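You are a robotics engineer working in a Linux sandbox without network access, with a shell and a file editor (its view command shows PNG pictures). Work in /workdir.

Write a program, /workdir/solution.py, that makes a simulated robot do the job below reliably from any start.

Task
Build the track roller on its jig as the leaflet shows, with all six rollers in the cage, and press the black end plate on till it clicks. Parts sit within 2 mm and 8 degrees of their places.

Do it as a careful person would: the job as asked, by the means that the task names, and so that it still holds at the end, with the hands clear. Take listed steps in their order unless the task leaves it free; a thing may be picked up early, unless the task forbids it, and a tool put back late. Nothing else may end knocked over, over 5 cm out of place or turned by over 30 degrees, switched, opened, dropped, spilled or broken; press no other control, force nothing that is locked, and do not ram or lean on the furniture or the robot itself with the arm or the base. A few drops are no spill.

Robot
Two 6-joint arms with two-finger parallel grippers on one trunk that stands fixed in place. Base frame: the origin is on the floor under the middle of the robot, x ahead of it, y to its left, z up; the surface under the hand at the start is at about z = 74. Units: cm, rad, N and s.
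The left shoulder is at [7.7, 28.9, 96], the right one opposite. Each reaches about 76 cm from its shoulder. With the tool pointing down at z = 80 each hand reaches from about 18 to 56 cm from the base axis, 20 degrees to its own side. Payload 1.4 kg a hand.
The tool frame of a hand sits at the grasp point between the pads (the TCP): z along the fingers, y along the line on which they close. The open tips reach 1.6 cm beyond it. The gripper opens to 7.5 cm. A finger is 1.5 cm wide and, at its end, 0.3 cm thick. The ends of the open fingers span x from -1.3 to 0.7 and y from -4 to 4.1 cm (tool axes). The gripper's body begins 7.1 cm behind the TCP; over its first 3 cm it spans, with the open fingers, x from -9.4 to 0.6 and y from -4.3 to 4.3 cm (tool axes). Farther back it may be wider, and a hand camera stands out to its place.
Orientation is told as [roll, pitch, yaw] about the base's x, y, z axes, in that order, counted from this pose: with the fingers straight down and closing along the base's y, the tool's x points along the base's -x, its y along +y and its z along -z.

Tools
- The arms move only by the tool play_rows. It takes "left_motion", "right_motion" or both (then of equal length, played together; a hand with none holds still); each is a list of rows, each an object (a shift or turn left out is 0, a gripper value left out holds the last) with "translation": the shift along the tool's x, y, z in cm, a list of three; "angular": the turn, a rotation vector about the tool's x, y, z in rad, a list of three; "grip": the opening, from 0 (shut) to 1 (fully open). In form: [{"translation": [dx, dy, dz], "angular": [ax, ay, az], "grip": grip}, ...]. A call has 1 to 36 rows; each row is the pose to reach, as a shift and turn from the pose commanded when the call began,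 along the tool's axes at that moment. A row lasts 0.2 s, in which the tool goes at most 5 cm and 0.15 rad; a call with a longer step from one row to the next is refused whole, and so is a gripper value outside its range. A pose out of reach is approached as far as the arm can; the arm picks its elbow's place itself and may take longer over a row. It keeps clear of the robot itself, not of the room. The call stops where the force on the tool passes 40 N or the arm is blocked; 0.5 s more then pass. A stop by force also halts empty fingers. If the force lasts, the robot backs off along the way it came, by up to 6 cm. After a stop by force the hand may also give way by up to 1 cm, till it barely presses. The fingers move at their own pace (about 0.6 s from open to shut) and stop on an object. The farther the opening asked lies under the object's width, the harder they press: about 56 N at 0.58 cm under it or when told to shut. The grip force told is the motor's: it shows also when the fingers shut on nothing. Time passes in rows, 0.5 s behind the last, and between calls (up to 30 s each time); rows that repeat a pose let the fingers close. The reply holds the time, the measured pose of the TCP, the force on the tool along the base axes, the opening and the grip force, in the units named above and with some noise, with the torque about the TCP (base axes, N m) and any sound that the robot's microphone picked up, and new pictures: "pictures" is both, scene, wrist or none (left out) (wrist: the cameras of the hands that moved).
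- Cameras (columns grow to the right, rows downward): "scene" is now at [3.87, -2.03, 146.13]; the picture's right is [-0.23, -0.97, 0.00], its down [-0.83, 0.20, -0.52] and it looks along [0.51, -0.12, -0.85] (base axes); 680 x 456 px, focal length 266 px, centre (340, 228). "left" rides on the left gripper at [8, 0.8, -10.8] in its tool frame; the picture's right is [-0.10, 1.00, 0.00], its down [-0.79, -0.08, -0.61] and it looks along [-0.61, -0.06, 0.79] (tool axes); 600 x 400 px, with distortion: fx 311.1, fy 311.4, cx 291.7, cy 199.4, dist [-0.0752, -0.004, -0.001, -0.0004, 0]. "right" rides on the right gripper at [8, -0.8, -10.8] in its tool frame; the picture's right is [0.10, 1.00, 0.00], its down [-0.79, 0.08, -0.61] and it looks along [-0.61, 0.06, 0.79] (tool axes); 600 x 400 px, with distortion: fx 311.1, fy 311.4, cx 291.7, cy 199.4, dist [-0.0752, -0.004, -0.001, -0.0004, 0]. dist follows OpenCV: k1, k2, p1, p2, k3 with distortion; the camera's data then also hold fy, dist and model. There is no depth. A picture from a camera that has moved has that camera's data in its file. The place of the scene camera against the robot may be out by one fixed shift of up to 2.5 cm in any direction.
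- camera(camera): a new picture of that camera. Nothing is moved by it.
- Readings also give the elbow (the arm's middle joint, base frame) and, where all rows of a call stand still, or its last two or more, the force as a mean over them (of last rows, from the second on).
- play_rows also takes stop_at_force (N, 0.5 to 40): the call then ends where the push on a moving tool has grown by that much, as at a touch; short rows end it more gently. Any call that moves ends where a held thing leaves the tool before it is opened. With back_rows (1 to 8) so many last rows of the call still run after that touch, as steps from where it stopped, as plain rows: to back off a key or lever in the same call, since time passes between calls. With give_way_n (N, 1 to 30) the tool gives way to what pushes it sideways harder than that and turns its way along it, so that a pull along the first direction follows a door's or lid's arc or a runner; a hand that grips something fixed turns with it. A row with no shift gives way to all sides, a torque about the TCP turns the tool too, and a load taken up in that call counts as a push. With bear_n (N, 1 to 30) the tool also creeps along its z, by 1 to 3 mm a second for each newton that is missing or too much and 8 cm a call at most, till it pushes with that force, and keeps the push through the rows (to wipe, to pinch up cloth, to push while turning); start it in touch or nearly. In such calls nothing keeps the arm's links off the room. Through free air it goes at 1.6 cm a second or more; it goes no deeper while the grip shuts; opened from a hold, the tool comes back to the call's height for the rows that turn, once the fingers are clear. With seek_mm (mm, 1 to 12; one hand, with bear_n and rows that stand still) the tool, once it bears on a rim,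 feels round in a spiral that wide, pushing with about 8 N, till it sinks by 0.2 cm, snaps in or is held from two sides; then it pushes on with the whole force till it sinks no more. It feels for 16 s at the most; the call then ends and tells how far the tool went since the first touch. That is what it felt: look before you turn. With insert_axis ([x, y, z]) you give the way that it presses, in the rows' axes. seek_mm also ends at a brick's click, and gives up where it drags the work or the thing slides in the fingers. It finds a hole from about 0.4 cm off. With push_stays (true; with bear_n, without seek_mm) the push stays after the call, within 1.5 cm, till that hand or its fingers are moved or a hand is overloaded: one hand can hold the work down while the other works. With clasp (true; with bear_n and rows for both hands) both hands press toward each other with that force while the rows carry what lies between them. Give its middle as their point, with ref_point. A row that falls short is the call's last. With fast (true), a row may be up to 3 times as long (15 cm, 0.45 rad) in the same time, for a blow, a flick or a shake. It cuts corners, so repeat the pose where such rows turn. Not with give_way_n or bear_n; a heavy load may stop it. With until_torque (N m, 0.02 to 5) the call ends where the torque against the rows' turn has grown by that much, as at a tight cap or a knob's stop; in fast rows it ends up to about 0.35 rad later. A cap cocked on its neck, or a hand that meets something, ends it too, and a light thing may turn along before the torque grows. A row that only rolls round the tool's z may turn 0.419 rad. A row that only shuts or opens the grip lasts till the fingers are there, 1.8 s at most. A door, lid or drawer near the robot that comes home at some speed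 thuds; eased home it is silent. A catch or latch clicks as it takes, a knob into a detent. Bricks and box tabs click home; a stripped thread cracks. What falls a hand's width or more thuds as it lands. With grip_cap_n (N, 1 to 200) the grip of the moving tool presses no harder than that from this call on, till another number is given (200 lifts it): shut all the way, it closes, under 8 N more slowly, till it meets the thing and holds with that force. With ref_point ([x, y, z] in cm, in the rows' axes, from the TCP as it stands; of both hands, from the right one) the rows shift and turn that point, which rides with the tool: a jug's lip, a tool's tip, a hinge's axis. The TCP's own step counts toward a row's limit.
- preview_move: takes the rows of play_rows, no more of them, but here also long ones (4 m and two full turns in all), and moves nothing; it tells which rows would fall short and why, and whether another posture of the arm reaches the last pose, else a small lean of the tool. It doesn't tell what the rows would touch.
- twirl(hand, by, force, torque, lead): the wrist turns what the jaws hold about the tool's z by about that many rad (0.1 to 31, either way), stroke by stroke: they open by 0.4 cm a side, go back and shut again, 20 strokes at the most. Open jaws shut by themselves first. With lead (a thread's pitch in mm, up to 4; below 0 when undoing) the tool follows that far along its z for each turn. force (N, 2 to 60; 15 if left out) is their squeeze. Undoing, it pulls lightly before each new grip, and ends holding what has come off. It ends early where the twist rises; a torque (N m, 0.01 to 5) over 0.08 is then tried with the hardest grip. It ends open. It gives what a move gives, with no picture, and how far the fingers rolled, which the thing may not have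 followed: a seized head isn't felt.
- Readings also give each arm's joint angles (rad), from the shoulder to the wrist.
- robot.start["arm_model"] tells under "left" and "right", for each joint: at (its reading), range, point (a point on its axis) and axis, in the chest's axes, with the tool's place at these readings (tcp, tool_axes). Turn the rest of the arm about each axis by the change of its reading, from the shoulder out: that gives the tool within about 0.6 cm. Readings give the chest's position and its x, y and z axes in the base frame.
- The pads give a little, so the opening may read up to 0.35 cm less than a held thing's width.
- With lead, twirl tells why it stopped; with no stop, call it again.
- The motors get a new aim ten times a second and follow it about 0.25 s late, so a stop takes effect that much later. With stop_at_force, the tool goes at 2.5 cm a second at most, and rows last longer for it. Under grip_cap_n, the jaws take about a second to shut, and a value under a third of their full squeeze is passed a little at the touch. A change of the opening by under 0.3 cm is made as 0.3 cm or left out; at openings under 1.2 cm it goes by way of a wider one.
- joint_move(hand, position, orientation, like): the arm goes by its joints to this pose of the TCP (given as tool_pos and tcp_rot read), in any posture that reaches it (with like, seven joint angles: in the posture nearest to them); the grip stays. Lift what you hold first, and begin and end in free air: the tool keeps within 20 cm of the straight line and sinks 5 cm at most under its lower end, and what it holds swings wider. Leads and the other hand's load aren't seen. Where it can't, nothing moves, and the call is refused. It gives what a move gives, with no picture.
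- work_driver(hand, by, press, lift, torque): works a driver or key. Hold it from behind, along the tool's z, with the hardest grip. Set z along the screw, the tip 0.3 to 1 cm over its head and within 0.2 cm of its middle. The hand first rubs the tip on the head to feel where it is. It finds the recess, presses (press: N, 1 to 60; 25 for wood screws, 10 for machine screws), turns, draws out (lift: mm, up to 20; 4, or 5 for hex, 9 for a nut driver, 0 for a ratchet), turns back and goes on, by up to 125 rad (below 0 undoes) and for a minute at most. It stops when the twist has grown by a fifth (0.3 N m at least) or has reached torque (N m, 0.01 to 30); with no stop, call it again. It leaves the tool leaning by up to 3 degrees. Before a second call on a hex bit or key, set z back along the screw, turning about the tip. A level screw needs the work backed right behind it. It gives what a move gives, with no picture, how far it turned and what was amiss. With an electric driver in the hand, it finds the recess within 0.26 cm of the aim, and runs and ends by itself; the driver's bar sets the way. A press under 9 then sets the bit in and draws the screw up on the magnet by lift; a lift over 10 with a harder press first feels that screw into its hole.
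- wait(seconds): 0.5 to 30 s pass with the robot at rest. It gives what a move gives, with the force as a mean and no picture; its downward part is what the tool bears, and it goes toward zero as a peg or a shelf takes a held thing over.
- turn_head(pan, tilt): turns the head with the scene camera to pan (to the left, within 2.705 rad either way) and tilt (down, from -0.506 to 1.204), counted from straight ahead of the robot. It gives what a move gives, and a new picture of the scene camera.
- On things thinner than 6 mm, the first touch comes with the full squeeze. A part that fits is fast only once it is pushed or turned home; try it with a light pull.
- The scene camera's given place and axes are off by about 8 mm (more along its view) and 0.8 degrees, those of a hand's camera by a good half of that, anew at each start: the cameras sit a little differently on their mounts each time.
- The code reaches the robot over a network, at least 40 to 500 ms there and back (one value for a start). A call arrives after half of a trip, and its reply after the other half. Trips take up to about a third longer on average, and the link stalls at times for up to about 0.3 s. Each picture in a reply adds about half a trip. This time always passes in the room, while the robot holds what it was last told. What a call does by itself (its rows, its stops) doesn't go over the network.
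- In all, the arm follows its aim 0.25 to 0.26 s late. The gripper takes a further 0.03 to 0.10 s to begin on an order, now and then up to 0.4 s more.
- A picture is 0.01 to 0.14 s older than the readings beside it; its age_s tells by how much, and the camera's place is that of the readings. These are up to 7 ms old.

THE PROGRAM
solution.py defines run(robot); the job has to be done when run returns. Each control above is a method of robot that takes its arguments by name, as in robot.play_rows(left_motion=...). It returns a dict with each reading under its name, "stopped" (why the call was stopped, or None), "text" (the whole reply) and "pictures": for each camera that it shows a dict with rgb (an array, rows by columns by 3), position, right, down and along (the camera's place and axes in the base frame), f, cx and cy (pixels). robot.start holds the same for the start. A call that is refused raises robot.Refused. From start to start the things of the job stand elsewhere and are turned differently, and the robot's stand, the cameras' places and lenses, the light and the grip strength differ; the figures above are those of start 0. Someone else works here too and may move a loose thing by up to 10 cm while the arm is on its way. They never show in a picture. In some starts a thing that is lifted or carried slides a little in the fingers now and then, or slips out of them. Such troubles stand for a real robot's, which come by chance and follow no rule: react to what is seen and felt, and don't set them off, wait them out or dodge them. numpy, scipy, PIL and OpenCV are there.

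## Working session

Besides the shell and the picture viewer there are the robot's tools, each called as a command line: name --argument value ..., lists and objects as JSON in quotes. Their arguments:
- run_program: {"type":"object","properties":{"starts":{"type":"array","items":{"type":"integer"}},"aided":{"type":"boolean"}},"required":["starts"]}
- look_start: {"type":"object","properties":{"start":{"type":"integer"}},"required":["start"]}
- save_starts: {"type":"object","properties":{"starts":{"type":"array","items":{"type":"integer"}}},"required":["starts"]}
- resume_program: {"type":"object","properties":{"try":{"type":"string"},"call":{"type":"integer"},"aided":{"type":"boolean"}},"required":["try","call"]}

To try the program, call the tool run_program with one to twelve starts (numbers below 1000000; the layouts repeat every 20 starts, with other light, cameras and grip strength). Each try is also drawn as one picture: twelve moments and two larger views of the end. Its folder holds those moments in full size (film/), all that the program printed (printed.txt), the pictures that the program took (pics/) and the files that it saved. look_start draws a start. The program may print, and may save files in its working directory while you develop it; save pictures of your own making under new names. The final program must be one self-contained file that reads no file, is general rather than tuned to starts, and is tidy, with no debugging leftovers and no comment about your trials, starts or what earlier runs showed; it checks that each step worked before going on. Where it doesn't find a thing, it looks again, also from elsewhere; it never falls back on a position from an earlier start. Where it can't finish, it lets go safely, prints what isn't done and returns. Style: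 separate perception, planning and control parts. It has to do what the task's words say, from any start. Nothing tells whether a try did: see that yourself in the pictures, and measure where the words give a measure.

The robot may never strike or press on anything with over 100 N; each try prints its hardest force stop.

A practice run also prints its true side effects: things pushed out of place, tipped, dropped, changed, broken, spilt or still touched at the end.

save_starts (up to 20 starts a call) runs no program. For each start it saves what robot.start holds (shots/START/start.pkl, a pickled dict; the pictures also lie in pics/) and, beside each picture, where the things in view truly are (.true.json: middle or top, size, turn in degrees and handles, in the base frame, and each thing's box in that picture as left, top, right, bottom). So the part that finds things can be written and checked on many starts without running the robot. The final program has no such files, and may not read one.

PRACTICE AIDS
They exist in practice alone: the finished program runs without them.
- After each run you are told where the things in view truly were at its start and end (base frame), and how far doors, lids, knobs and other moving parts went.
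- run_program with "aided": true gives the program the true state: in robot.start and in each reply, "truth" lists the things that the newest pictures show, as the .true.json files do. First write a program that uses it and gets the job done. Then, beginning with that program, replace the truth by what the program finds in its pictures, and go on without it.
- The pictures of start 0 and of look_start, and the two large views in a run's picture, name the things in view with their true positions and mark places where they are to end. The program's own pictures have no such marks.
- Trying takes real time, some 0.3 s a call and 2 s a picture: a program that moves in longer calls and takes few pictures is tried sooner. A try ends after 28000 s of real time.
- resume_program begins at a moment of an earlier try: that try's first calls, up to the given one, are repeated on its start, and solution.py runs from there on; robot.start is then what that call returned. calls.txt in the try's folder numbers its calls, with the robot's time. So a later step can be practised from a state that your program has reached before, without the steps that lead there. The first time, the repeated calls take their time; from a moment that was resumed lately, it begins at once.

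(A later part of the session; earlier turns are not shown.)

run_program --starts '[1801,1822,1843,1864,1886,1907,1929,1951,1973,1994,2017,2038]'

```text
start 1801: the program ran to its end; ended at 1461 s after 539 calls; force stops 0; side effects: none; picture: runs/046_start1801/film.png
truly, at the start (base frame, cm): flanged inner race middle [32.2, 5.3, 75.8], turned -36.0 degrees; brass cage middle [52.5, -10.9, 74.9], turned 32.0 degrees; steel tyre middle [47.7, 15.3, 75.2], turned -150.0 degrees; bearing roller middle [51.0, -3.3, 75.0], turned 135.0 degrees; bearing roller middle [33.4, -10.2, 75.0], turned -81.0 degrees; bearing roller middle [41.1, 7.7, 75.0], turned -9.0 degrees; bearing roller middle [54.6, -2.1, 75.0], turned 38.0 degrees; bearing roller middle [28.4, 15.5, 75.0], turned -64.0 degrees; bearing roller middle [50.3, -22.8, 75.0], turned -50.0 degrees; black end plate middle [29.9, -19.7, 74.4], turned -41.0 degrees; roller block middle [42.3, -15.0, 74.6], turned -90.0 degrees; red hose plug middle [38.4, 46.9, 74.7], turned -180.0 degrees; green hose plug middle [33.9, 33.9, 74.7], turned -180.0 degrees; green steel type middle [44.9, -30.3, 77.0], turned -90.0 degrees; yellow hose plug middle [47.4, 44.9, 74.7], turned -180.0 degrees; blue hose plug middle [42.9, 31.4, 74.7], turned -180.0 degrees
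truly, at the end (base frame, cm): flanged inner race middle [43.8, -1.5, 77.8], turned -141.0 degrees; brass cage middle [43.8, -1.5, 77.4], turned 31.0 degrees; steel tyre middle [43.7, -1.5, 77.7], turned -166.0 degrees; bearing roller middle [43.8, -3.1, 77.8], turned -20.0 degrees; bearing roller middle [45.3, -2.3, 77.8], turned 110.0 degrees; bearing roller middle [42.3, -2.3, 77.8], turned 137.0 degrees; bearing roller middle [42.3, -0.7, 77.8], turned -87.0 degrees; bearing roller middle [43.7, 0.2, 77.8], turned 85.0 degrees; bearing roller middle [45.2, -0.6, 77.8], turned -3.0 degrees; black end plate middle [43.8, -1.5, 79.3], turned -171.0 degrees; red hose plug middle [38.4, 46.9, 74.7], turned -180.0 degrees; green hose plug middle [33.9, 33.9, 74.7], turned -180.0 degrees; red steel type middle [44.9, -34.7, 77.0], turned 0.0 degrees; blue steel type middle [44.9, -61.3, 77.0], turned 0.0 degrees; green steel type middle [44.9, -30.3, 77.0], turned -90.0 degrees; yellow hose plug middle [47.4, 44.9, 74.7], turned -180.0 degrees
The track roller is built.

start 1822: the program ran to its end; ended at 1432 s after 493 calls; force stops 0; side effects: none; picture: runs/046_start1822/film.png
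truly, at the start (base frame, cm): flanged inner race middle [23.1, -4.2, 75.8], turned 9.0 degrees; brass cage middle [27.1, 9.2, 74.9], turned 0.0 degrees; steel tyre middle [43.6, 14.6, 75.2], turned -7.0 degrees; bearing roller middle [50.3, 5.2, 75.0], turned -9.0 degrees; bearing roller middle [46.6, -4.8, 75.0], turned 47.0 degrees; bearing roller middle [45.8, -12.5, 75.0], turned 32.0 degrees; bearing roller middle [38.8, 5.5, 74.6], turned -12.0 degrees; bearing roller middle [40.2, -20.5, 75.0], turned 65.0 degrees; bearing roller middle [44.1, -23.7, 75.0], turned 18.0 degrees; black end plate middle [44.7, 1.2, 74.4], turned -108.0 degrees; roller block middle [32.3, -15.0, 74.6], turned -90.0 degrees; green steel type middle [34.9, -30.3, 77.0], turned -90.0 degrees; purple steel type middle [39.7, -30.3, 77.0], turned -90.0 degrees; red steel type middle [34.9, -34.7, 77.0], turned 0.0 degrees; type block middle [37.3, -32.5, 75.1], turned -90.0 degrees; blue hose plug middle [32.9, 31.4, 74.7], turned -180.0 degrees
truly, at the end (base frame, cm): flanged inner race middle [33.8, -1.5, 77.8], turned 30.0 degrees; brass cage middle [33.8, -1.5, 77.4], turned 32.0 degrees; steel tyre middle [33.8, -1.5, 77.7], turned -58.0 degrees; bearing roller middle [32.4, -2.4, 77.8], turned -18.0 degrees; bearing roller middle [35.3, -2.3, 77.8], turned 88.0 degrees; bearing roller middle [33.8, -3.2, 77.8], turned -149.0 degrees; bearing roller middle [35.2, -0.6, 77.8], turned 20.0 degrees; bearing roller middle [33.7, 0.2, 77.8], turned -165.0 degrees; bearing roller middle [32.3, -0.7, 77.8], turned 75.0 degrees; black end plate middle [33.8, -1.5, 79.3], turned -98.0 degrees; red hose plug middle [28.4, 46.9, 74.7], turned -180.0 degrees; green hose plug middle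 [23.9, 33.9, 74.7], turned -180.0 degrees; red steel type middle [34.9, -34.7, 77.0], turned 0.0 degrees; blue steel type middle [34.9, -61.3, 77.0], turned 0.0 degrees; yellow hose plug middle [37.4, 44.9, 74.7], turned -180.0 degrees; green steel type middle [34.9, -30.3, 77.0], turned -90.0 degrees
The track roller is built.

start 1843: the program ran to its end; ended at 2213 s after 723 calls; force stops 0; side effects: none; picture: runs/046_start1843/film.png
truly, at the start (base frame, cm): flanged inner race middle [33.6, 6.6, 75.8], turned -96.0 degrees; brass cage middle [18.5, 1.7, 74.9], turned 23.0 degrees; steel tyre middle [38.4, 19.1, 75.2], turned 153.0 degrees; bearing roller middle [44.1, 11.5, 75.0], turned -61.0 degrees; bearing roller middle [28.4, -12.7, 74.6], turned 80.0 degrees; bearing roller middle [26.7, 1.7, 75.0], turned 40.0 degrees; bearing roller middle [29.3, 18.7, 75.0], turned -102.0 degrees; bearing roller middle [25.8, -16.9, 75.0], turned -141.0 degrees; bearing roller middle [37.5, 12.3, 75.0], turned -9.0 degrees; black end plate middle [23.1, 10.8, 74.4], turned 65.0 degrees; roller block middle [36.7, -12.9, 74.6], turned -79.0 degrees; blue hose plug middle [32.9, 31.4, 74.7], turned -180.0 degrees; green hose plug middle [23.9, 33.9, 74.7], turned -180.0 degrees; green steel type middle [34.9, -30.3, 77.0], turned -90.0 degrees; purple steel type middle [39.7, -30.3, 77.0], turned -90.0 degrees; type block middle [37.3, -32.5, 75.1], turned -90.0 degrees
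truly, at the end (base frame, cm): flanged inner race middle [33.8, -1.5, 77.8], turned -66.0 degrees; steel tyre middle [33.9, -1.5, 77.7], turned 153.0 degrees; black end plate middle [33.8, -1.5, 79.3], turned 152.0 degrees; red hose plug middle [28.4, 46.9, 74.7], turned -180.0 degrees; green hose plug middle [23.9, 33.9, 74.7], turned -180.0 degrees; blue steel type middle [34.9, -61.3, 77.0], turned 0.0 degrees; red steel type middle [34.9, -34.7, 77.0], turned 0.0 degrees; yellow hose plug middle [37.4, 44.9, 74.7], turned -180.0 degrees; orange steel type middle [34.9, -65.7, 77.0], turned -90.0 degrees; green steel type middle [34.9, -30.3, 77.0], turned -90.0 degrees; yellow steel type middle [39.7, -61.3, 77.0], turned -90.0 degrees; blue hose plug middle [32.9, 31.4, 74.7], turned -180.0 degrees; white steel type middle [39.7, -34.7, 77.0], turned -180.0 degrees; type block middle [37.3, -63.5, 75.1], turned -90.0 degrees; type block middle [37.3, -32.5, 75.1], turned -90.0 degrees; brass wedge middle [45.8, -53.0, 77.2], turned -90.0 degrees
The track roller is built.

start 1864: the program ran to its end; ended at 2741 s after 894 calls; force stops 0; side effects: none; picture: runs/046_start1864/film.png
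truly, at the start (base frame, cm): flanged inner race middle [44.1, -28.2, 75.8], turned -156.0 degrees; brass cage middle [42.4, 4.7, 74.9], turned 153.0 degrees; steel tyre middle [33.3, 3.5, 75.2], turned 74.0 degrees; bearing roller middle [51.2, -17.0, 75.0], turned 131.0 degrees; bearing roller middle [32.1, -27.2, 75.0], turned -135.0 degrees; bearing roller middle [50.4, -0.2, 75.0], turned 174.0 degrees; bearing roller middle [46.1, -20.5, 75.0], turned 173.0 degrees; bearing roller middle [24.6, 0.1, 75.0], turned -124.0 degrees; black end plate middle [45.3, -13.0, 74.4], turned -12.0 degrees; roller block middle [32.3, -20.0, 74.6], turned -90.0 degrees; green steel type middle [34.9, -35.3, 77.0], turned -90.0 degrees; purple steel type middle [39.7, -35.3, 77.0], turned -90.0 degrees; red steel type middle [34.9, -39.7, 77.0], turned 0.0 degrees; type block middle [37.3, -37.5, 75.1], turned -90.0 degrees; white steel type middle [39.7, -39.7, 77.0], turned -180.0 degrees; blue hose plug middle [32.9, 26.4, 74.7], turned -180.0 degrees
truly, at the end (base frame, cm): flanged inner race middle [33.8, -6.5, 77.8], turned -116.0 degrees; brass cage middle [33.8, -6.5, 77.4], turned 151.0 degrees; steel tyre middle [33.8, -6.5, 77.7], turned 7.0 degrees; bearing roller middle [16.6, -13.6, 75.0], turned 175.0 degrees; bearing roller middle [35.3, -5.6, 77.8], turned -152.0 degrees; bearing roller middle [35.2, -7.3, 77.8], turned 105.0 degrees; bearing roller middle [33.8, -8.2, 77.8], turned 175.0 degrees; bearing roller middle [33.8, -4.8, 77.8], turned -28.0 degrees; bearing roller middle [32.3, -5.7, 77.8], turned -55.0 degrees; black end plate middle [45.3, -13.0, 74.4], turned -12.0 degrees; red hose plug middle [28.4, 41.9, 74.7], turned -180.0 degrees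; red steel type middle [34.9, -39.7, 77.0], turned 0.0 degrees; green steel type middle [34.9, -35.3, 77.0], turned -90.0 degrees; white steel type middle [39.7, -39.7, 77.0], turned -180.0 degrees; green hose plug middle [23.9, 28.9, 74.7], turned -180.0 degrees; type block middle [37.3, -37.5, 75.1], turned -90.0 degrees
Not done: no roller is to be found; not fitted: 1 x roller, 1 x end plate.

start 1886: the program ran to its end; ended at 1060 s after 434 calls; force stops 0; side effects: none; picture: runs/046_start1886/film.png
truly, at the start (base frame, cm): flanged inner race middle [34.2, 4.6, 75.8], turned -137.0 degrees; brass cage middle [19.9, 2.6, 74.9], turned 46.0 degrees; steel tyre middle [41.7, -15.4, 75.2], turned -160.0 degrees; bearing roller middle [40.6, -25.0, 75.0], turned -15.0 degrees; bearing roller middle [41.4, 2.9, 75.0], turned -12.0 degrees; bearing roller middle [48.6, 1.1, 75.0], turned -42.0 degrees; bearing roller middle [41.5, -34.2, 75.0], turned -81.0 degrees; black end plate middle [47.3, -23.7, 74.4], turned 98.0 degrees; red hose plug middle [28.4, 36.9, 74.7], turned -180.0 degrees; roller block middle [32.3, -25.0, 74.6], turned -90.0 degrees; green steel type middle [34.9, -40.3, 77.0], turned -90.0 degrees; yellow hose plug middle [37.4, 34.9, 74.7], turned -180.0 degrees; purple steel type middle [39.7, -40.3, 77.0], turned -90.0 degrees; red steel type middle [34.9, -44.7, 77.0], turned 0.0 degrees; type block middle [37.3, -42.5, 75.1], turned -90.0 degrees; white steel type middle [39.7, -44.7, 77.0], turned -180.0 degrees
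truly, at the end (base frame, cm): flanged inner race middle [33.8, -11.5, 77.8], turned -156.0 degrees; brass cage middle [33.8, -11.5, 77.4], turned 31.0 degrees; steel tyre middle [33.8, -11.4, 77.7], turned -100.0 degrees; black end plate middle [33.8, -11.5, 79.3], turned 85.0 degrees; red steel type middle [34.9, -44.7, 77.0], turned 0.0 degrees; green steel type middle [34.9, -40.3, 77.0], turned -90.0 degrees; red hose plug middle [28.4, 36.9, 74.7], turned -180.0 degrees; white steel type middle [39.7, -44.7, 77.0], turned -180.0 degrees; type block middle [37.3, -42.5, 75.1], turned -90.0 degrees; purple steel type middle [39.7, -40.3, 77.0], turned -90.0 degrees; yellow hose plug middle [37.4, 34.9, 74.7], turned -180.0 degrees; green hose plug middle [23.9, 23.9, 74.7], turned -180.0 degrees; roller block middle [32.3, -25.0, 74.6], turned -90.0 degrees; blue steel type middle [34.9, -71.3, 77.0], turned 0.0 degrees; brass wedge middle [45.8, -63.0, 77.2], turned -90.0 degrees; yellow steel type middle [39.7, -71.3, 77.0], turned -90.0 degrees
The track roller is built.

start 1907: the program ran to its end; ended at 1569 s after 554 calls; force stops 0; side effects: none; picture: runs/046_start1907/film.png
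truly, at the start (base frame, cm): flanged inner race middle [30.6, 2.8, 75.8], turned -67.0 degrees; brass cage middle [32.7, 14.1, 74.9], turned -91.0 degrees; steel tyre middle [44.4, 26.5, 75.2], turned -64.0 degrees; bearing roller middle [37.6, 6.3, 75.8], turned -151.0 degrees; bearing roller middle [42.0, 2.2, 75.8], turned -124.0 degrees; bearing roller middle [23.6, 12.9, 75.0], turned -15.0 degrees; bearing roller middle [48.9, -17.1, 75.0], turned 110.0 degrees; bearing roller middle [44.1, 8.3, 75.0], turned 52.0 degrees; bearing roller middle [52.5, -0.2, 75.0], turned 156.0 degrees; black end plate middle [50.1, -7.3, 74.4], turned -59.0 degrees; roller block middle [37.3, -10.0, 74.6], turned -90.0 degrees; green steel type middle [39.9, -25.3, 77.0], turned -90.0 degrees; blue hose plug middle [37.9, 36.4, 74.7], turned -180.0 degrees; purple steel type middle [44.7, -25.3, 77.0], turned -90.0 degrees; red steel type middle [39.9, -29.7, 77.0], turned 0.0 degrees; green hose plug middle [28.9, 38.9, 74.7], turned -180.0 degrees
truly, at the end (base frame, cm): flanged inner race middle [38.8, 3.5, 77.8], turned -96.0 degrees; brass cage middle [38.9, 3.5, 77.4], turned -89.0 degrees; steel tyre middle [38.8, 3.5, 77.7], turned -74.0 degrees; bearing roller middle [38.9, 1.8, 77.8], turned 120.0 degrees; bearing roller middle [40.3, 4.4, 77.8], turned -133.0 degrees; bearing roller middle [40.3, 2.7, 77.8], turned 35.0 degrees; bearing roller middle [38.8, 5.2, 77.8], turned 179.0 degrees; bearing roller middle [37.4, 2.6, 77.8], turned 161.0 degrees; bearing roller middle [37.4, 4.4, 77.8], turned 165.0 degrees; black end plate middle [38.8, 3.5, 79.3], turned -39.0 degrees; green hose plug middle [28.9, 38.9, 74.7], turned -180.0 degrees; red hose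 plug middle [33.4, 51.9, 74.7], turned -180.0 degrees; blue steel type middle [39.9, -56.3, 77.0], turned 0.0 degrees; blue hose plug middle [37.9, 36.4, 74.7], turned -180.0 degrees; orange steel type middle [39.9, -60.7, 77.0], turned -90.0 degrees; yellow hose plug middle [42.4, 49.9, 74.7], turned -180.0 degrees
The track roller is built.

start 1929: the program ran to its end; ended at 1140 s after 455 calls; force stops 0; side effects: none; picture: runs/046_start1929/film.png
truly, at the start (base frame, cm): flanged inner race middle [52.8, 0.4, 75.8], turned 128.0 degrees; brass cage middle [49.6, -15.6, 74.9], turned 103.0 degrees; steel tyre middle [38.5, 20.6, 75.2], turned -88.0 degrees; bearing roller middle [30.0, -3.4, 75.0], turned -131.0 degrees; bearing roller middle [29.8, -8.2, 75.0], turned 82.0 degrees; bearing roller middle [39.0, 11.6, 75.0], turned 146.0 degrees; bearing roller middle [42.9, 8.7, 75.0], turned 87.0 degrees; bearing roller middle [40.9, 5.1, 75.0], turned -150.0 degrees; bearing roller middle [24.2, -11.8, 75.0], turned -11.0 degrees; black end plate middle [24.1, -1.8, 74.4], turned -117.0 degrees; roller block middle [37.3, -15.0, 74.6], turned -90.0 degrees; green steel type middle [39.9, -30.3, 77.0], turned -90.0 degrees; blue hose plug middle [37.9, 31.4, 74.7], turned -180.0 degrees; green hose plug middle [28.9, 33.9, 74.7], turned -180.0 degrees; purple steel type middle [44.7, -30.3, 77.0], turned -90.0 degrees; red steel type middle [39.9, -34.7, 77.0], turned 0.0 degrees
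truly, at the end (base frame, cm): flanged inner race middle [38.8, -1.5, 77.8], turned 118.0 degrees; brass cage middle [38.8, -1.5, 77.4], turned 90.0 degrees; steel tyre middle [38.8, -1.5, 77.7], turned -68.0 degrees; bearing roller middle [40.3, -2.3, 77.8], turned -172.0 degrees; bearing roller middle [38.8, 0.2, 77.8], turned 52.0 degrees; bearing roller middle [37.4, -2.3, 77.8], turned 115.0 degrees; bearing roller middle [40.3, -0.7, 77.8], turned -121.0 degrees; bearing roller middle [37.4, -0.7, 77.8], turned 59.0 degrees; black end plate middle [38.8, -1.5, 79.3], turned 73.0 degrees; red hose plug middle [33.4, 46.9, 74.7], turned -180.0 degrees; green hose plug middle [28.9, 33.9, 74.7], turned -180.0 degrees; red steel type middle [39.9, -34.7, 77.0], turned 0.0 degrees; blue steel type middle [39.9, -61.3, 77.0], turned 0.0 degrees; green steel type middle [39.9, -30.3, 77.0], turned -90.0 degrees; yellow hose plug middle [42.4, 44.9, 74.7], turned -180.0 degrees; orange steel type middle [39.9, -65.7, 77.0], turned -90.0 degrees
The track roller is built.

start 1951: the program ran to its end; ended at 1203 s after 462 calls; force stops 0; side effects: none; picture: runs/046_start1951/film.png
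truly, at the start (base frame, cm): flanged inner race middle [39.7, 21.0, 75.8], turned -175.0 degrees; brass cage middle [57.7, 30.2, 74.9], turned 154.0 degrees; steel tyre middle [48.7, 26.1, 75.2], turned 170.0 degrees; bearing roller middle [35.6, 6.7, 75.0], turned 14.0 degrees; bearing roller middle [44.2, 5.4, 75.8], turned -28.0 degrees; bearing roller middle [58.5, 18.0, 75.0], turned -153.0 degrees; bearing roller middle [34.1, 10.2, 75.0], turned -95.0 degrees; bearing roller middle [51.2, 15.7, 75.0], turned 144.0 degrees; bearing roller middle [52.9, 8.7, 75.0], turned -52.0 degrees; black end plate middle [53.6, 1.9, 74.4], turned 160.0 degrees; roller block middle [42.3, -5.0, 74.6], turned -90.0 degrees; green steel type middle [44.9, -20.3, 77.0], turned -90.0 degrees; red steel type middle [44.9, -24.7, 77.0], turned 0.0 degrees; purple steel type middle [49.7, -20.3, 77.0], turned -90.0 degrees; type block middle [47.3, -22.5, 75.1], turned -90.0 degrees; green hose plug middle [33.9, 43.9, 74.7], turned -180.0 degrees
truly, at the end (base frame, cm): flanged inner race middle [43.8, 8.5, 77.8], turned 164.0 degrees; steel tyre middle [43.8, 8.5, 77.7], turned 140.0 degrees; black end plate middle [43.8, 8.5, 79.3], turned 160.0 degrees; green hose plug middle [33.9, 43.9, 74.7], turned -180.0 degrees; red hose plug middle [38.4, 56.9, 74.7], turned -180.0 degrees; blue steel type middle [44.9, -51.3, 77.0], turned 0.0 degrees; orange steel type middle [44.9, -55.7, 77.0], turned -90.0 degrees; blue hose plug middle [42.9, 41.4, 74.7], turned -180.0 degrees; type block middle [47.3, -53.5, 75.1], turned -90.0 degrees; yellow steel type middle [49.7, -51.3, 77.0], turned -90.0 degrees; yellow hose plug middle [47.4, 54.9, 74.7], turned -180.0 degrees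; red steel type middle [44.9, -24.7, 77.0], turned 0.0 degrees; brass wedge middle [55.8, -43.0, 77.2], turned -90.0 degrees
The track roller is built.

start 1973: the program ran to its end; ended at 1124 s after 457 calls; force stops 0; side effects: none; picture: runs/046_start1973/film.png
truly, at the start (base frame, cm): flanged inner race middle [20.7, -12.2, 75.8], turned 69.0 degrees; brass cage middle [43.7, 21.0, 74.9], turned 18.0 degrees; steel tyre middle [41.3, 30.7, 75.2], turned 60.0 degrees; bearing roller middle [47.4, 12.3, 75.0], turned 94.0 degrees; bearing roller middle [48.9, -12.8, 75.0], turned 150.0 degrees; bearing roller middle [26.2, 4.8, 75.0], turned -75.0 degrees; bearing roller middle [33.8, 21.9, 75.0], turned -161.0 degrees; bearing roller middle [29.2, 16.5, 75.0], turned 178.0 degrees; bearing roller middle [40.1, 8.4, 74.6], turned 89.0 degrees; black end plate middle [45.0, -5.4, 74.4], turned -149.0 degrees; roller block middle [32.3, -5.0, 74.6], turned -90.0 degrees; green steel type middle [34.9, -20.3, 77.0], turned -90.0 degrees; purple steel type middle [39.7, -20.3, 77.0], turned -90.0 degrees; red steel type middle [34.9, -24.7, 77.0], turned 0.0 degrees; blue hose plug middle [32.9, 41.4, 74.7], turned -180.0 degrees; type block middle [37.3, -22.5, 75.1], turned -90.0 degrees
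truly, at the end (base frame, cm): flanged inner race middle [33.8, 8.5, 77.8], turned -80.0 degrees; steel tyre middle [33.8, 8.4, 77.7], turned 42.0 degrees; black end plate middle [33.8, 8.5, 79.3], turned -139.0 degrees; green hose plug middle [23.9, 43.9, 74.7], turned -180.0 degrees; blue steel type middle [34.9, -51.3, 77.0], turned 0.0 degrees; red hose plug middle [28.4, 56.9, 74.7], turned -180.0 degrees; blue hose plug middle [32.9, 41.4, 74.7], turned -180.0 degrees; orange steel type middle [34.9, -55.7, 77.0], turned -90.0 degrees; yellow steel type middle [39.7, -51.3, 77.0], turned -90.0 degrees; type block middle [37.3, -53.5, 75.1], turned -90.0 degrees; yellow hose plug middle [37.4, 54.9, 74.7], turned -180.0 degrees; brass wedge middle [45.8, -43.0, 77.2], turned -90.0 degrees; red steel type middle [34.9, -24.7, 77.0], turned 0.0 degrees; wedge block middle [45.8, -43.0, 75.2], turned -90.0 degrees; white steel type middle [39.7, -24.7, 77.0], turned -180.0 degrees; green steel type middle [34.9, -20.3, 77.0], turned -90.0 degrees
The track roller is built.

start 1994: the program ran to its end; ended at 1616 s after 583 calls; force stops 0; side effects: none; picture: runs/046_start1994/film.png
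truly, at the start (base frame, cm): flanged inner race middle [37.8, 1.2, 75.8], turned 70.0 degrees; brass cage middle [49.0, 23.3, 74.9], turned -5.0 degrees; steel tyre middle [62.4, 4.3, 75.2], turned -165.0 degrees; bearing roller middle [32.3, -5.1, 75.0], turned 101.0 degrees; bearing roller middle [36.7, -12.1, 75.0], turned 63.0 degrees; bearing roller middle [46.2, -19.1, 75.0], turned 104.0 degrees; bearing roller middle [48.9, -3.7, 74.6], turned 179.0 degrees; bearing roller middle [55.8, 6.9, 75.0], turned -15.0 degrees; bearing roller middle [54.0, 15.8, 75.0], turned 26.0 degrees; black end plate middle [63.3, -7.1, 74.4], turned -46.0 degrees; roller block middle [47.3, -10.0, 74.6], turned -90.0 degrees; green steel type middle [49.9, -25.3, 77.0], turned -90.0 degrees; red steel type middle [49.9, -29.7, 77.0], turned 0.0 degrees; purple steel type middle [54.7, -25.3, 77.0], turned -90.0 degrees; type block middle [52.3, -27.5, 75.1], turned -90.0 degrees; green hose plug middle [38.9, 38.9, 74.7], turned -180.0 degrees
truly, at the end (base frame, cm): flanged inner race middle [48.8, 3.5, 77.8], turned 70.0 degrees; steel tyre middle [48.9, 3.5, 77.7], turned -174.0 degrees; black end plate middle [48.8, 3.5, 79.3], turned -26.0 degrees; green hose plug middle [38.9, 38.9, 74.7], turned -180.0 degrees; red hose plug middle [43.4, 51.9, 74.7], turned -180.0 degrees; blue hose plug middle [47.9, 36.4, 74.7], turned -180.0 degrees; blue steel type middle [49.9, -56.3, 77.0], turned 0.0 degrees; orange steel type middle [49.9, -60.7, 77.0], turned -90.0 degrees; yellow hose plug middle [52.4, 49.9, 74.7], turned -180.0 degrees; red steel type middle [49.9, -29.7, 77.0], turned 0.0 degrees; type block middle [52.3, -58.5, 75.1], turned -90.0 degrees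; yellow steel type middle [54.7, -56.3, 77.0], turned -90.0 degrees
The track roller is built.

start 2017: the program ran to its end; ended at 1185 s after 422 calls; force stops 0; side effects: none; picture: runs/046_start2017/film.png
truly, at the start (base frame, cm): flanged inner race middle [45.9, 18.7, 75.8], turned -10.0 degrees; brass cage middle [40.5, -13.8, 74.9], turned -120.0 degrees; steel tyre middle [57.4, 10.8, 75.2], turned -57.0 degrees; bearing roller middle [33.2, -9.8, 75.0], turned 89.0 degrees; bearing roller middle [45.7, -20.5, 75.0], turned -162.0 degrees; bearing roller middle [53.6, -13.4, 75.0], turned -125.0 degrees; bearing roller middle [37.0, 11.1, 75.0], turned 168.0 degrees; bearing roller middle [33.9, 3.9, 75.0], turned 67.0 degrees; bearing roller middle [33.7, -0.9, 75.0], turned -76.0 degrees; black end plate middle [28.7, 7.0, 74.4], turned -75.0 degrees; blue hose plug middle [18.8, 27.8, 74.7], turned -135.0 degrees; roller block middle [51.1, -5.4, 74.6], turned -45.0 degrees; leaflet middle [61.1, 30.6, 87.3], turned -41.0 degrees; green steel type middle [63.8, -14.4, 77.0], turned -45.0 degrees
truly, at the end (base frame, cm): flanged inner race middle [42.6, 5.2, 77.8], turned -61.0 degrees; steel tyre middle [42.5, 5.2, 77.7], turned -68.0 degrees; black end plate middle [42.6, 5.2, 79.3], turned -84.0 degrees; hose chart middle [27.0, 65.9, 87.3], turned -45.0 degrees; blue hose plug middle [18.8, 27.8, 74.7], turned -135.0 degrees
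The track roller is built.

start 2038: the program ran to its end; ended at 1266 s after 459 calls; force stops 0; side effects: none; picture: runs/046_start2038/film.png
truly, at the start (base frame, cm): flanged inner race middle [29.3, 15.2, 75.8], turned -143.0 degrees; brass cage middle [47.6, -13.2, 74.9], turned -177.0 degrees; steel tyre middle [53.3, 7.4, 75.2], turned -68.0 degrees; bearing roller middle [31.9, 1.7, 75.0], turned 25.0 degrees; bearing roller middle [24.3, -16.5, 75.0], turned 168.0 degrees; bearing roller middle [31.4, -13.1, 75.0], turned 141.0 degrees; bearing roller middle [48.6, -3.0, 75.0], turned -90.0 degrees; bearing roller middle [31.2, -28.0, 75.0], turned 69.0 degrees; bearing roller middle [30.7, -6.4, 75.0], turned 14.0 degrees; black end plate middle [53.3, -21.4, 74.4], turned 168.0 degrees; roller block middle [37.3, -20.0, 74.6], turned -90.0 degrees; blue hose plug middle [37.9, 26.4, 74.7], turned -180.0 degrees; green hose plug middle [28.9, 28.9, 74.7], turned -180.0 degrees; green steel type middle [39.9, -35.3, 77.0], turned -90.0 degrees; purple steel type middle [44.7, -35.3, 77.0], turned -90.0 degrees; red steel type middle [39.9, -39.7, 77.0], turned 0.0 degrees
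truly, at the end (base frame, cm): flanged inner race middle [38.8, -6.5, 77.8], turned 76.0 degrees; brass cage middle [38.8, -6.5, 77.4], turned -150.0 degrees; steel tyre middle [38.8, -6.6, 77.7], turned -87.0 degrees; bearing roller middle [37.4, -5.6, 77.8], turned 40.0 degrees; bearing roller middle [37.3, -7.4, 77.8], turned -14.0 degrees; bearing roller middle [40.3, -7.4, 77.8], turned -6.0 degrees; bearing roller middle [38.8, -8.2, 77.8], turned -90.0 degrees; bearing roller middle [40.3, -5.6, 77.8], turned 31.0 degrees; bearing roller middle [38.8, -4.8, 77.8], turned -36.0 degrees; black end plate middle [38.8, -6.5, 79.3], turned 97.0 degrees; red hose plug middle [33.4, 41.9, 74.7], turned -180.0 degrees; green hose plug middle [28.9, 28.9, 74.7], turned -180.0 degrees; red steel type middle [39.9, -39.7, 77.0], turned 0.0 degrees; green steel type middle [39.9, -35.3, 77.0], turned -90.0 degrees; yellow hose plug middle [42.4, 39.9, 74.7], turned -180.0 degrees; white steel type middle [44.7, -39.7, 77.0], turned -180.0 degrees
The track roller is built.
```

View /workdir/runs/046_start1864/film.png

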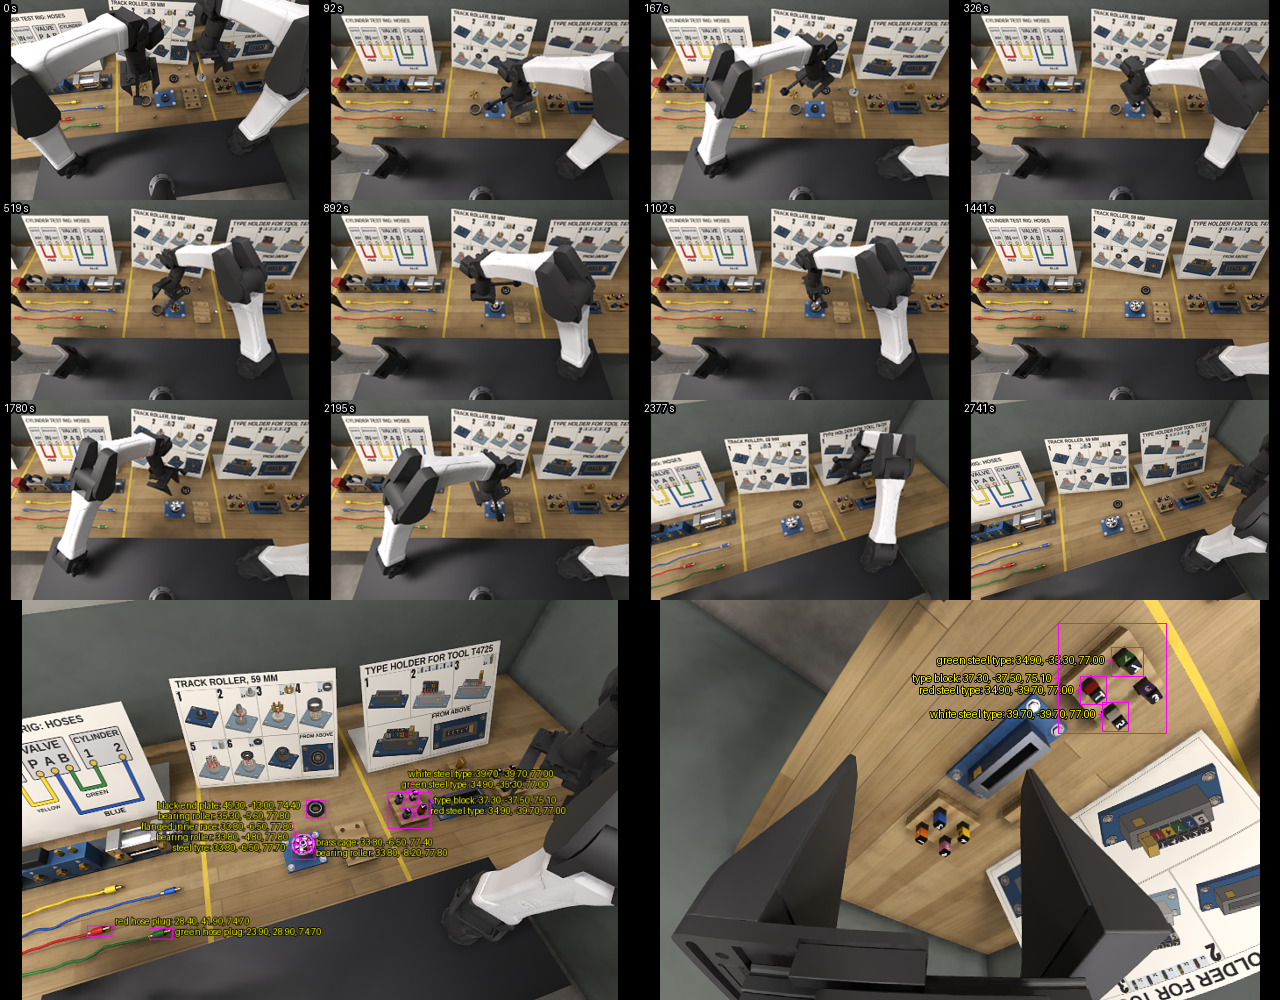

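```bash
cd /workdir; ls runs/046_start1864; ls runs/046_start1864/pics | wc -l; ls shots | tr '\n' ' '; ls runs | grep -E 'start[0-9]*[02468]4$|start4$' | tr '\n' ' '; cat lay.py | head -30
```

```text
calls.txt
film
film.png
pics
printed.txt
solution.py
440
0 1 10 11 12 13 14 15 16 17 18 19 2 3 4 5 6 7 8 9 023_start104 024_start104 025_start104 025_start144 028_start144 032_start404 033_start424 034_start424 035_start424 036_start1064 046_start1864 import json,glob,pickle
for s in range(20):
    th={}
    for c in ('scene','right','left'):
        for t in json.load(open(f'shots/{s}/pics/000_{c}.true.json'))['things']:
            th[(t['name'],tuple(t['centre']))]=t
    d=pickle.load(open(f'shots/{s}/start.pkl','rb'))
    print('==',s,d['left_tool_pos'],d['right_tool_pos'],d['head pan, tilt'],d['chest position'])
    for k in sorted(th):
        t=th[k]
        if 'hose' in k[0] or 'type' in k[0]: continue
        print('  ',t['name'],t['centre'],t['size'],t['yaw'],t['tilt'],t['foot_top_z'], {a:b for a,b in t.items() if a not in('name','centre','size','yaw','tilt','foot_top_z','box')} or '')
```

```bash
cd /workdir; cat src/e1_survey.py
```

```text
# ======================================================================================
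# Perception: the bench
# ======================================================================================


class TopView:
    """Views of the bench, laid onto a grid at any height and blended."""

    def __init__(self, views, middle, reach, cell=0.2):
        self.views, self.grid, self.layers = views, Grid(middle, reach, cell), {}

    def layer(self, feature, height):
        if (feature, height) not in self.layers:
            total = count = 0
            for view in self.views:
                pixels = view.pixels(self.grid.points(TABLE + height))
                shown = view.has_clear(pixels)
                total = total + shown * view.sample(getattr(view, feature), pixels)
                count = count + shown
            self.layers[feature, height] = total / np.maximum(count, 1)
        return self.layers[feature, height]

    def in_plain_view(self, margin):
        """The cells that, with a margin round them, show in one of the views."""
        shown = np.zeros(self.grid.xy.shape[:2], bool)
        for view in self.views:
            shown |= view.has_clear(view.pixels(self.grid.points(TABLE + 1))) > 0.5
        return ndimage.distance_transform_edt(shown) * self.grid.cell > margin

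    def ring(self, feature, height, inner, outer, arc=(-np.pi, np.pi)):
        """For each cell, the feature's mean over a ring round it, or over an arc of that."""
        def shape(x, y):
            radius, angle = np.hypot(x, y), np.arctan2(y, x)
            return (radius >= inner) & (radius <= outer) & (angle >= arc[0]) & (angle <= arc[1])
        return self.grid.mean_over(self.layer(feature, height), shape, outer)

    def all_round(self, *ring):
        """Like ring, but of its faintest sixth."""
        return np.min([self.ring(*ring, (start, start + np.pi / 3))
                       for start in np.arange(-3, 3) * np.pi / 3], axis=0)

    def lone_disc(self, height):
        """For each cell, how much it looks like a roller's top with no more steel round it."""
        return self.ring("mirror", height, 0, 0.45) - 2 * self.ring("mirror", height, 0.85, 1.25)

    def likeness(self, kind):
        """For each cell, how much it looks as if such a part stood on the table there."""
        ring, all_round = self.ring, self.all_round
        if kind is ROLLER:
            return ring("steel", 2.0, 0, 0.45) * ramp(-ring("foreign", 2.0, 1.1, 1.7), -0.5, -0.1)
        alone = ramp(ring("wood", 0.7, 3.5, 4.3), 0.3, 0.6)
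        if kind is CAGE:
            brass = all_round("brass", 0.8, 1.2, 2.2) - ring("brass", 0.8, 3, 4) / 2
            return alone * ramp(brass, 0, 0.35)
        if kind is TYRE:
            return (alone * all_round("steel", 2.35, 2.45, 2.85)
                    * ramp(-ring("steel", 2.35, 0, 2), -0.8, -0.3))
        white_ring = ramp(ring("shade", 0.8, 2.0, 2.4) - ring("shade", 0.8, 1.45, 1.75), 0.15, 0.45)
        if kind is RACE:
            return (alone * all_round("steel", 0.5, 1.8, 2.4)
                    * (1 - ndimage.maximum_filter(white_ring, 5)))
        return (alone * white_ring * ramp(all_round("shade", 0.8, 2.0, 2.4), 0.1, 0.45)
                * ramp(ring("steel", 0.8, 1.2, 2.3), 0.25, 0.55))

    def peaks(self, kind, scores, least, height=0.0):
        """The things that the scores point at, the best first."""
        tops = (scores >= ndimage.maximum_filter(scores, 7)) & (scores > least)
        things = []
        for score, xy in sorted(zip(scores[tops], self.grid.xy[tops]), key=lambda top: -top[0]):
            if all(apart(xy, thing.foot) > 2 * kind.radius for thing in things):
                things.append(Thing(kind, upright(np.r_[xy, TABLE + height]), float(score)))
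        return things


BLOCK_HALF, BLOCK_HEIGHT = (4.0, 5.8), 1.2
BLOCK_HOLES = np.array([(x, y, 0) for x in (-2.1, 2.1) for y in (-4.0, 0, 4.0)])


def spot_block(above):
    """The pose of the wooden block, known by its six holes, or None."""
    darker = above.ring("shade", BLOCK_HEIGHT, 0, 0.5) - above.ring("shade", BLOCK_HEIGHT, 0.9, 1.4)
    filled = above.ring("steel", BLOCK_HEIGHT + 1, 0, 0.5)
    holes = (np.maximum(ramp(darker, 0, 0.4), filled)
             * (1 - above.ring("foreign", BLOCK_HEIGHT, 0.9, 2.5)) ** 3)
    best = (0.2, None)
    for yaw in np.radians(np.arange(-90, 90, 3)):
        marks = np.sort([np.roll(holes, -np.rint(hole[:2] / above.grid.cell).astype(int), (0, 1))
                         for hole in carry(turn(2, yaw), BLOCK_HOLES)], axis=0)[:4].mean(0)
        cell = np.unravel_index(np.argmax(marks), marks.shape)
        if marks[cell] > best[0]:
            best = (marks[cell], upright(np.r_[above.grid.xy[cell], TABLE], yaw))
    return best[1]


def spot_fallen_roller(view, point):
    """The pose of a roller that lies on its side near point, or None: a steel oblong."""
    above = TopView([view], point, 3.0, 0.05)
    steel = above.layer("steel", point[2] - TABLE + 1.05) > 0.5
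    patches, count = ndimage.label(ndimage.binary_opening(steel, iterations=3))
    for cells in sorted((above.grid.xy[patches == index + 1] for index in range(count)),
                        key=lambda cells: apart(cells.mean(0), point))[:1]:
        spreads, ways = np.linalg.eigh(np.cov(cells.T))
        breadth, length = np.sqrt(12 * spreads)
        if 1.5 < length < 2.6 and 0.45 < breadth < min(1.25, length / 1.55):
            across = ways[:, 0]
            to_eye = unit(view.eye - point)[:2] @ across
            middle = cells.mean(0) - 0.2 * to_eye * across
            return upright(np.r_[middle, point[2]], np.arctan2(ways[1, 1], ways[0, 1]))
    return None


@dataclass
class Solid:
    """An upright prism that stands on a rectangle widened by radius. Where a touch from
    above does no harm, the room over it counts several times."""

    pose: np.ndarray
    half: tuple
    radius: float
    top: float
    over: float = 1.0

    def beyond(self, points):
        return beyond_box(carry(invert(self.pose), points), self.half) - self.radius

    def distance(self, points):
        return np.maximum(self.beyond(points), self.over * (points[..., 2] - self.top))


def overlap(one, other):
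    return apart(one.foot, other.foot) < one.kind.radius + other.kind.radius - 0.3


class Bench:
    """What is known of the bench: the jig, the block, the parts, and what else is there.

    refuted: suspects that a close look didn't bear out, each with the camera's place.
    failures: the spots of parts that couldn't be taken, once for each attempt.
    lost: a part that left the fingers and hasn't been seen since, as it was last held.
    """

    def __init__(self, view, jig):
        self.jig, self.lost = jig, None
        self.loose, self.built, self.refuted, self.failures = [], [], [], []
        above = TopView([view], (44, 0), 48)
        self.grid = above.grid
        cells = self.grid.points(TABLE)
        hidden = cells[..., 0] < PLATFORM + 6
        foreign = above.layer("foreign", 0) * (apart(cells, self.axis) > 9)
        bulk = self.grid.mean_over(foreign, lambda x, y: np.hypot(x, y) < 4.5, 4.5) > 0.72
        self.scenery = (self.distance_to(bulk) < 2.8) & ~hidden
        self.block = spot_block(TopView([view], self.axis, 26))
        self.survey(above)
        self.heights = self.other_heights(above, (foreign > 0.5) & ~hidden)

    @property
    def axis(self):
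        return place_of(self.jig)

    @property
    def cage(self):
        return next(thing for thing in self.built if thing.kind is CAGE)

    @property
    def rollers(self):
        return [thing for thing in self.built if thing.kind is ROLLER]

    def beyond_bay(self, points):
        """How far points lie beyond the tape lines that mark off this job's part of the bench."""
        return np.abs(carry(invert(self.jig), points)[..., 1]) - 25

    def from_edge(self, points):
        """How far points lie in from the bench's front edge."""
        return carry(invert(self.jig), points)[..., 0] + 21.5

    def in_range(self, points):
        """Where a part is looked for: between the robot and the leaflet, in or near the bay."""
        depth = self.from_edge(points)
        return ((points[..., 0] > PLATFORM) & (depth > -1) & (depth < 45.5)
                & (self.beyond_bay(points) < 10))

    def beyond_block(self, points):
        if self.block is None:
            return np.full(np.shape(points)[:-1], np.inf)
        return beyond_box(carry(invert(self.block), points), BLOCK_HALF)

    def ground(self, point):
        """The point dropped onto what carries a part there: jig plate, block or table."""
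        on_plate = beyond_box(carry(invert(self.jig), point), PLATE_HALF) < 0.2
        height = PLATE_TOP if on_plate else TABLE + BLOCK_HEIGHT * (self.beyond_block(point) < 0)
        return np.r_[point[:2], height]

    def depths(self, points):
        """How deep points lie in the table, the block, the jig or the work; below zero outside."""
        heights = points[..., 2]
        on_plate = -beyond_box(carry(invert(self.jig), points), PLATE_HALF)
        depths = [TABLE - heights, np.minimum(on_plate, PLATE_TOP - heights),
                  np.minimum(-self.beyond_block(points), TABLE + BLOCK_HEIGHT - heights)]
        for pose, body in ([(self.jig, JIG_BODY)]
                           + [(pose, BOLT_BODY) for pose in self.jig @ shift(WASHERS)]
                           + [(thing.pose, thing.kind.body) for thing in self.built]):
            radius, z = apart(points, place_of(pose)), heights - pose[2, 3]
            depths += [np.min([outer - radius, radius - (inner or -outer), z - foot, top - z],
                              axis=0)
                       for inner, outer, foot, top in body]
        return np.max(depths, axis=0)

    def distance_to(self, cells):
        return ndimage.distance_transform_edt(~cells) * self.grid.cell

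    def other_heights(self, above, foreign):
        """How high things may stand that are no part of the job. Leaflets lean back."""
        cells = self.grid.points(TABLE)
        for thing in (thing for kind in PARTS for thing in self.likeliest(kind)):
            foreign &= apart(cells, thing.foot) > thing.kind.radius + 0.5 + 0.9 * thing.kind.height
        foreign = ndimage.binary_opening(foreign, iterations=2)
        pale = above.layer("steel", 0) * (above.layer("shade", 0) < -0.1)
        paper = self.scenery & (self.grid.mean_over(pale, lambda x, y: np.hypot(x, y) < 4, 4) > 0.2)
        slope = 2.2 * self.distance_to(~(self.scenery | foreign))
        leaflets = self.distance_to(paper) <= 2
        others = (self.distance_to(foreign & ~leaflets) < 0.8) | (self.beyond_bay(cells) > 3)
        return np.maximum(6.5 * others,
                          np.minimum(slope, 27) * (leaflets & (foreign | self.scenery)))

    def survey(self, above):
        """Notes what looks like a part on the table."""
        cells = above.grid.points(TABLE)
        plausible = (~self.grid.lookup(self.scenery, cells) & self.in_range(cells)
                     & (beyond_box(carry(invert(self.jig), cells), PLATE_HALF) > 0.5)
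                     & above.in_plain_view(1.2))
        for kind in filter(self.missing, PARTS):
            for thing in above.peaks(kind, above.likeness(kind) * plausible, 0.3):
                self.suspect(thing)

    def review(self, view, point):
        """Takes in a close view of a point's surroundings. Rollers suspected on bare wood go."""
        above = TopView([view], point, 16)
        bare = (above.in_plain_view(1.2)
                & (ndimage.maximum_filter(above.ring("mirror", 2.0, 0, 0.45), 9) < 0.2))
        self.loose = [thing for thing in self.loose if thing.sure or thing.kind is not ROLLER
                      or apart(thing.foot, point) > 9 or not above.grid.lookup(bare, thing.foot)]
        self.survey(above)

    def survey_jig(self, views):
        """Notes the rollers on and close to the jig, whose tops agree in many views."""
        above = TopView(views, self.axis, 10.0, 0.1)
        local = carry(invert(self.jig), above.grid.points(TABLE))
        beyond = beyond_box(local, PLATE_HALF)
        on_plate = ((beyond < 0.2) & (apart(local, 0 * Z) > (3.4 if self.built else 2.6))
                    & (off_bolts(np.eye(4), local) > 1.0))
        beside = (beyond > 0.4) & (beyond < 3.0)
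        for kind, height, top, plausible in ((ROLLER, PLATE_TOP - TABLE, 2.8, on_plate),
                                             (ROLLER, 0, 2.0, beside),
                                             (FALLEN_ROLLER, 0, 1.0, beside)):
            scores = above.ring("steel", top, 0, 0.4) - above.ring("steel", top, 0.9, 1.3)
            for thing in above.peaks(kind, scores * plausible, 0.45, height):
                if kind is ROLLER:
                    thing.score, thing.sure = 1.0, True
                    self.loose = [other for other in self.loose
                                  if other.part is not ROLLER
                                  or apart(other.foot, thing.foot) > 1.1]
                if not any(overlap(thing, other) and self.credit(other) > 0.5
                           for other in self.loose):
                    self.loose.append(thing)

    def suspect(self, thing):
        """Notes a thing, unless its spot is known to be taken or it has been noted before."""
        rivals = [other for other in self.loose
                  if overlap(thing, other) and (other.sure or other.part is thing.part)]
        if not any(other.sure or other.score > thing.score for other in rivals):
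            self.loose = [other for other in self.loose if other not in rivals] + [thing]

    def credit(self, thing):
        """How likely a noted thing is to be the part that it looks like."""
        credit = 0.8 ** self.failures_at(thing.foot)
        if thing.sure:
            return credit
        outdone = any(other.claim > thing.claim and overlap(thing, other) for other in self.loose)
        astray = ramp(self.beyond_bay(thing.foot), 0, 3)
        return (credit * thing.score * 0.6 ** len(self.vain_looks(thing)) * (1 - 0.5 * astray)
                * (0.3 if outdone else 1) * (0.45 if self.beyond_block(thing.foot) < 1.0 else 1))

    def failures_at(self, point):
        return sum(apart(foot, point) < 1.5 for foot in self.failures)

    def vain_looks(self, thing):
        """From where such a thing has been looked for at its spot, in vain."""
        return [eye for other, eye in self.refuted
                if other.part is thing.part and apart(other.foot, thing.foot) < 1.5]

    def missing(self, kind):
        """How many parts of the kind the work on the jig still lacks."""
        return (6 if kind is ROLLER else 1) - sum(thing.kind is kind for thing in self.built)

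    def likeliest(self, kind):
        """The loose things most likely to be the missing parts of the kind."""
        things = [thing for thing in self.loose if thing.part is kind]
        return sorted(things, key=self.credit, reverse=True)[:self.missing(kind)]

    def seats(self, kind):
        """The poses on the jig that wait for a part of the kind."""
        if kind is not ROLLER:
            return [self.jig @ upright(kind.seat * Z, np.pi / 6)]
        pockets = [upright(self.axis + ROLLER.seat * Z, heading_of(self.cage.pose) + k * np.pi / 3)
                   @ shift(PITCH_RADIUS * X) for k in range(6)]
        return [pocket for pocket in pockets
                if all(apart(roller.foot, place_of(pocket)) > 0.8 for roller in self.rollers)]

    def roller_misses(self, angle=0.0):
        """How far each seated roller would stand off its place, with the work turned by angle."""
        places = carry(self.jig, PITCH_RADIUS * spoke((np.arange(6) + 0.5) * np.pi / 3 - angle))
        return np.array([apart(places, roller.foot).min() for roller in self.rollers])

    def confirm(self, thing):
        """Takes a part as found by a close look, in place of whatever was suspected there."""
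        self.loose = [other for other in self.loose if not overlap(thing, other)] + [thing]
        shadow = thing.kind.radius + 1.5 + 0.9 * thing.kind.height
        self.heights[(apart(self.grid.xy, thing.foot) < shadow) & ~self.scenery] = 0

    def forget(self, thing):
        self.loose = [other for other in self.loose if other is not thing]

    def lose(self, thing, offset=0 * Z):
        """Takes a thing as no longer where it was: it is to be looked for about offset away."""
        self.forget(thing)
        self.lost = Thing(thing.kind, shift(offset) @ thing.pose)

    def build_in(self, thing):
        """Takes a part as seated on the jig."""
        foot = np.r_[(thing.foot if thing.kind is ROLLER else self.axis)[:2],
                     TABLE + thing.kind.seat]
        self.built.append(Thing(thing.kind, upright(foot, heading_of(thing.pose)), sure=True))
        self.lost = None
        self.loose = [other for other in self.loose
                      if self.missing(other.part) and apart(other.foot, self.axis) > 3]

    def turn_cage(self, angle):
        """Takes in that the cage has turned, and its rollers with it."""
        for thing in self.built:
            if thing.kind in (CAGE, ROLLER):
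                thing.pose = swivel(self.axis, turn(2, angle)) @ thing.pose

    def obstacles(self):
        """The loose things that are likely to be real."""
        likely = [thing for kind in PARTS for thing in self.likeliest(kind)]
        return [thing for thing in self.loose
                if thing.sure or thing in likely or self.credit(thing) > 0.7]

    def solids(self, without=None):
        """What stands in a hand's way, other than the heights and the thing left out."""
        solids = [Solid(self.jig, PLATE_HALF, 0.15, PLATE_TOP),
                  Solid(self.jig, (0, 0), 2.2, TABLE + 2.0),
                  Solid(self.jig, (0, 0), 0.5, TABLE + 3.9)]
        solids += [Solid(bolt, (0, 0), 0.8, TABLE + 1.5) for bolt in self.jig @ shift(WASHERS)]
        if self.block is not None:
            solids.append(Solid(self.block, BLOCK_HALF, 0.3, TABLE + BLOCK_HEIGHT))
        for thing in self.built + self.obstacles():
            if thing is not without:
                margin, over = (0, 4) if thing in self.built else (0.25, 1)
                solids += [Solid(thing.pose, (0, 0), outer + margin, thing.foot[2] + top, over)
                           for _, outer, _, top in thing.kind.body]
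        return solids
```

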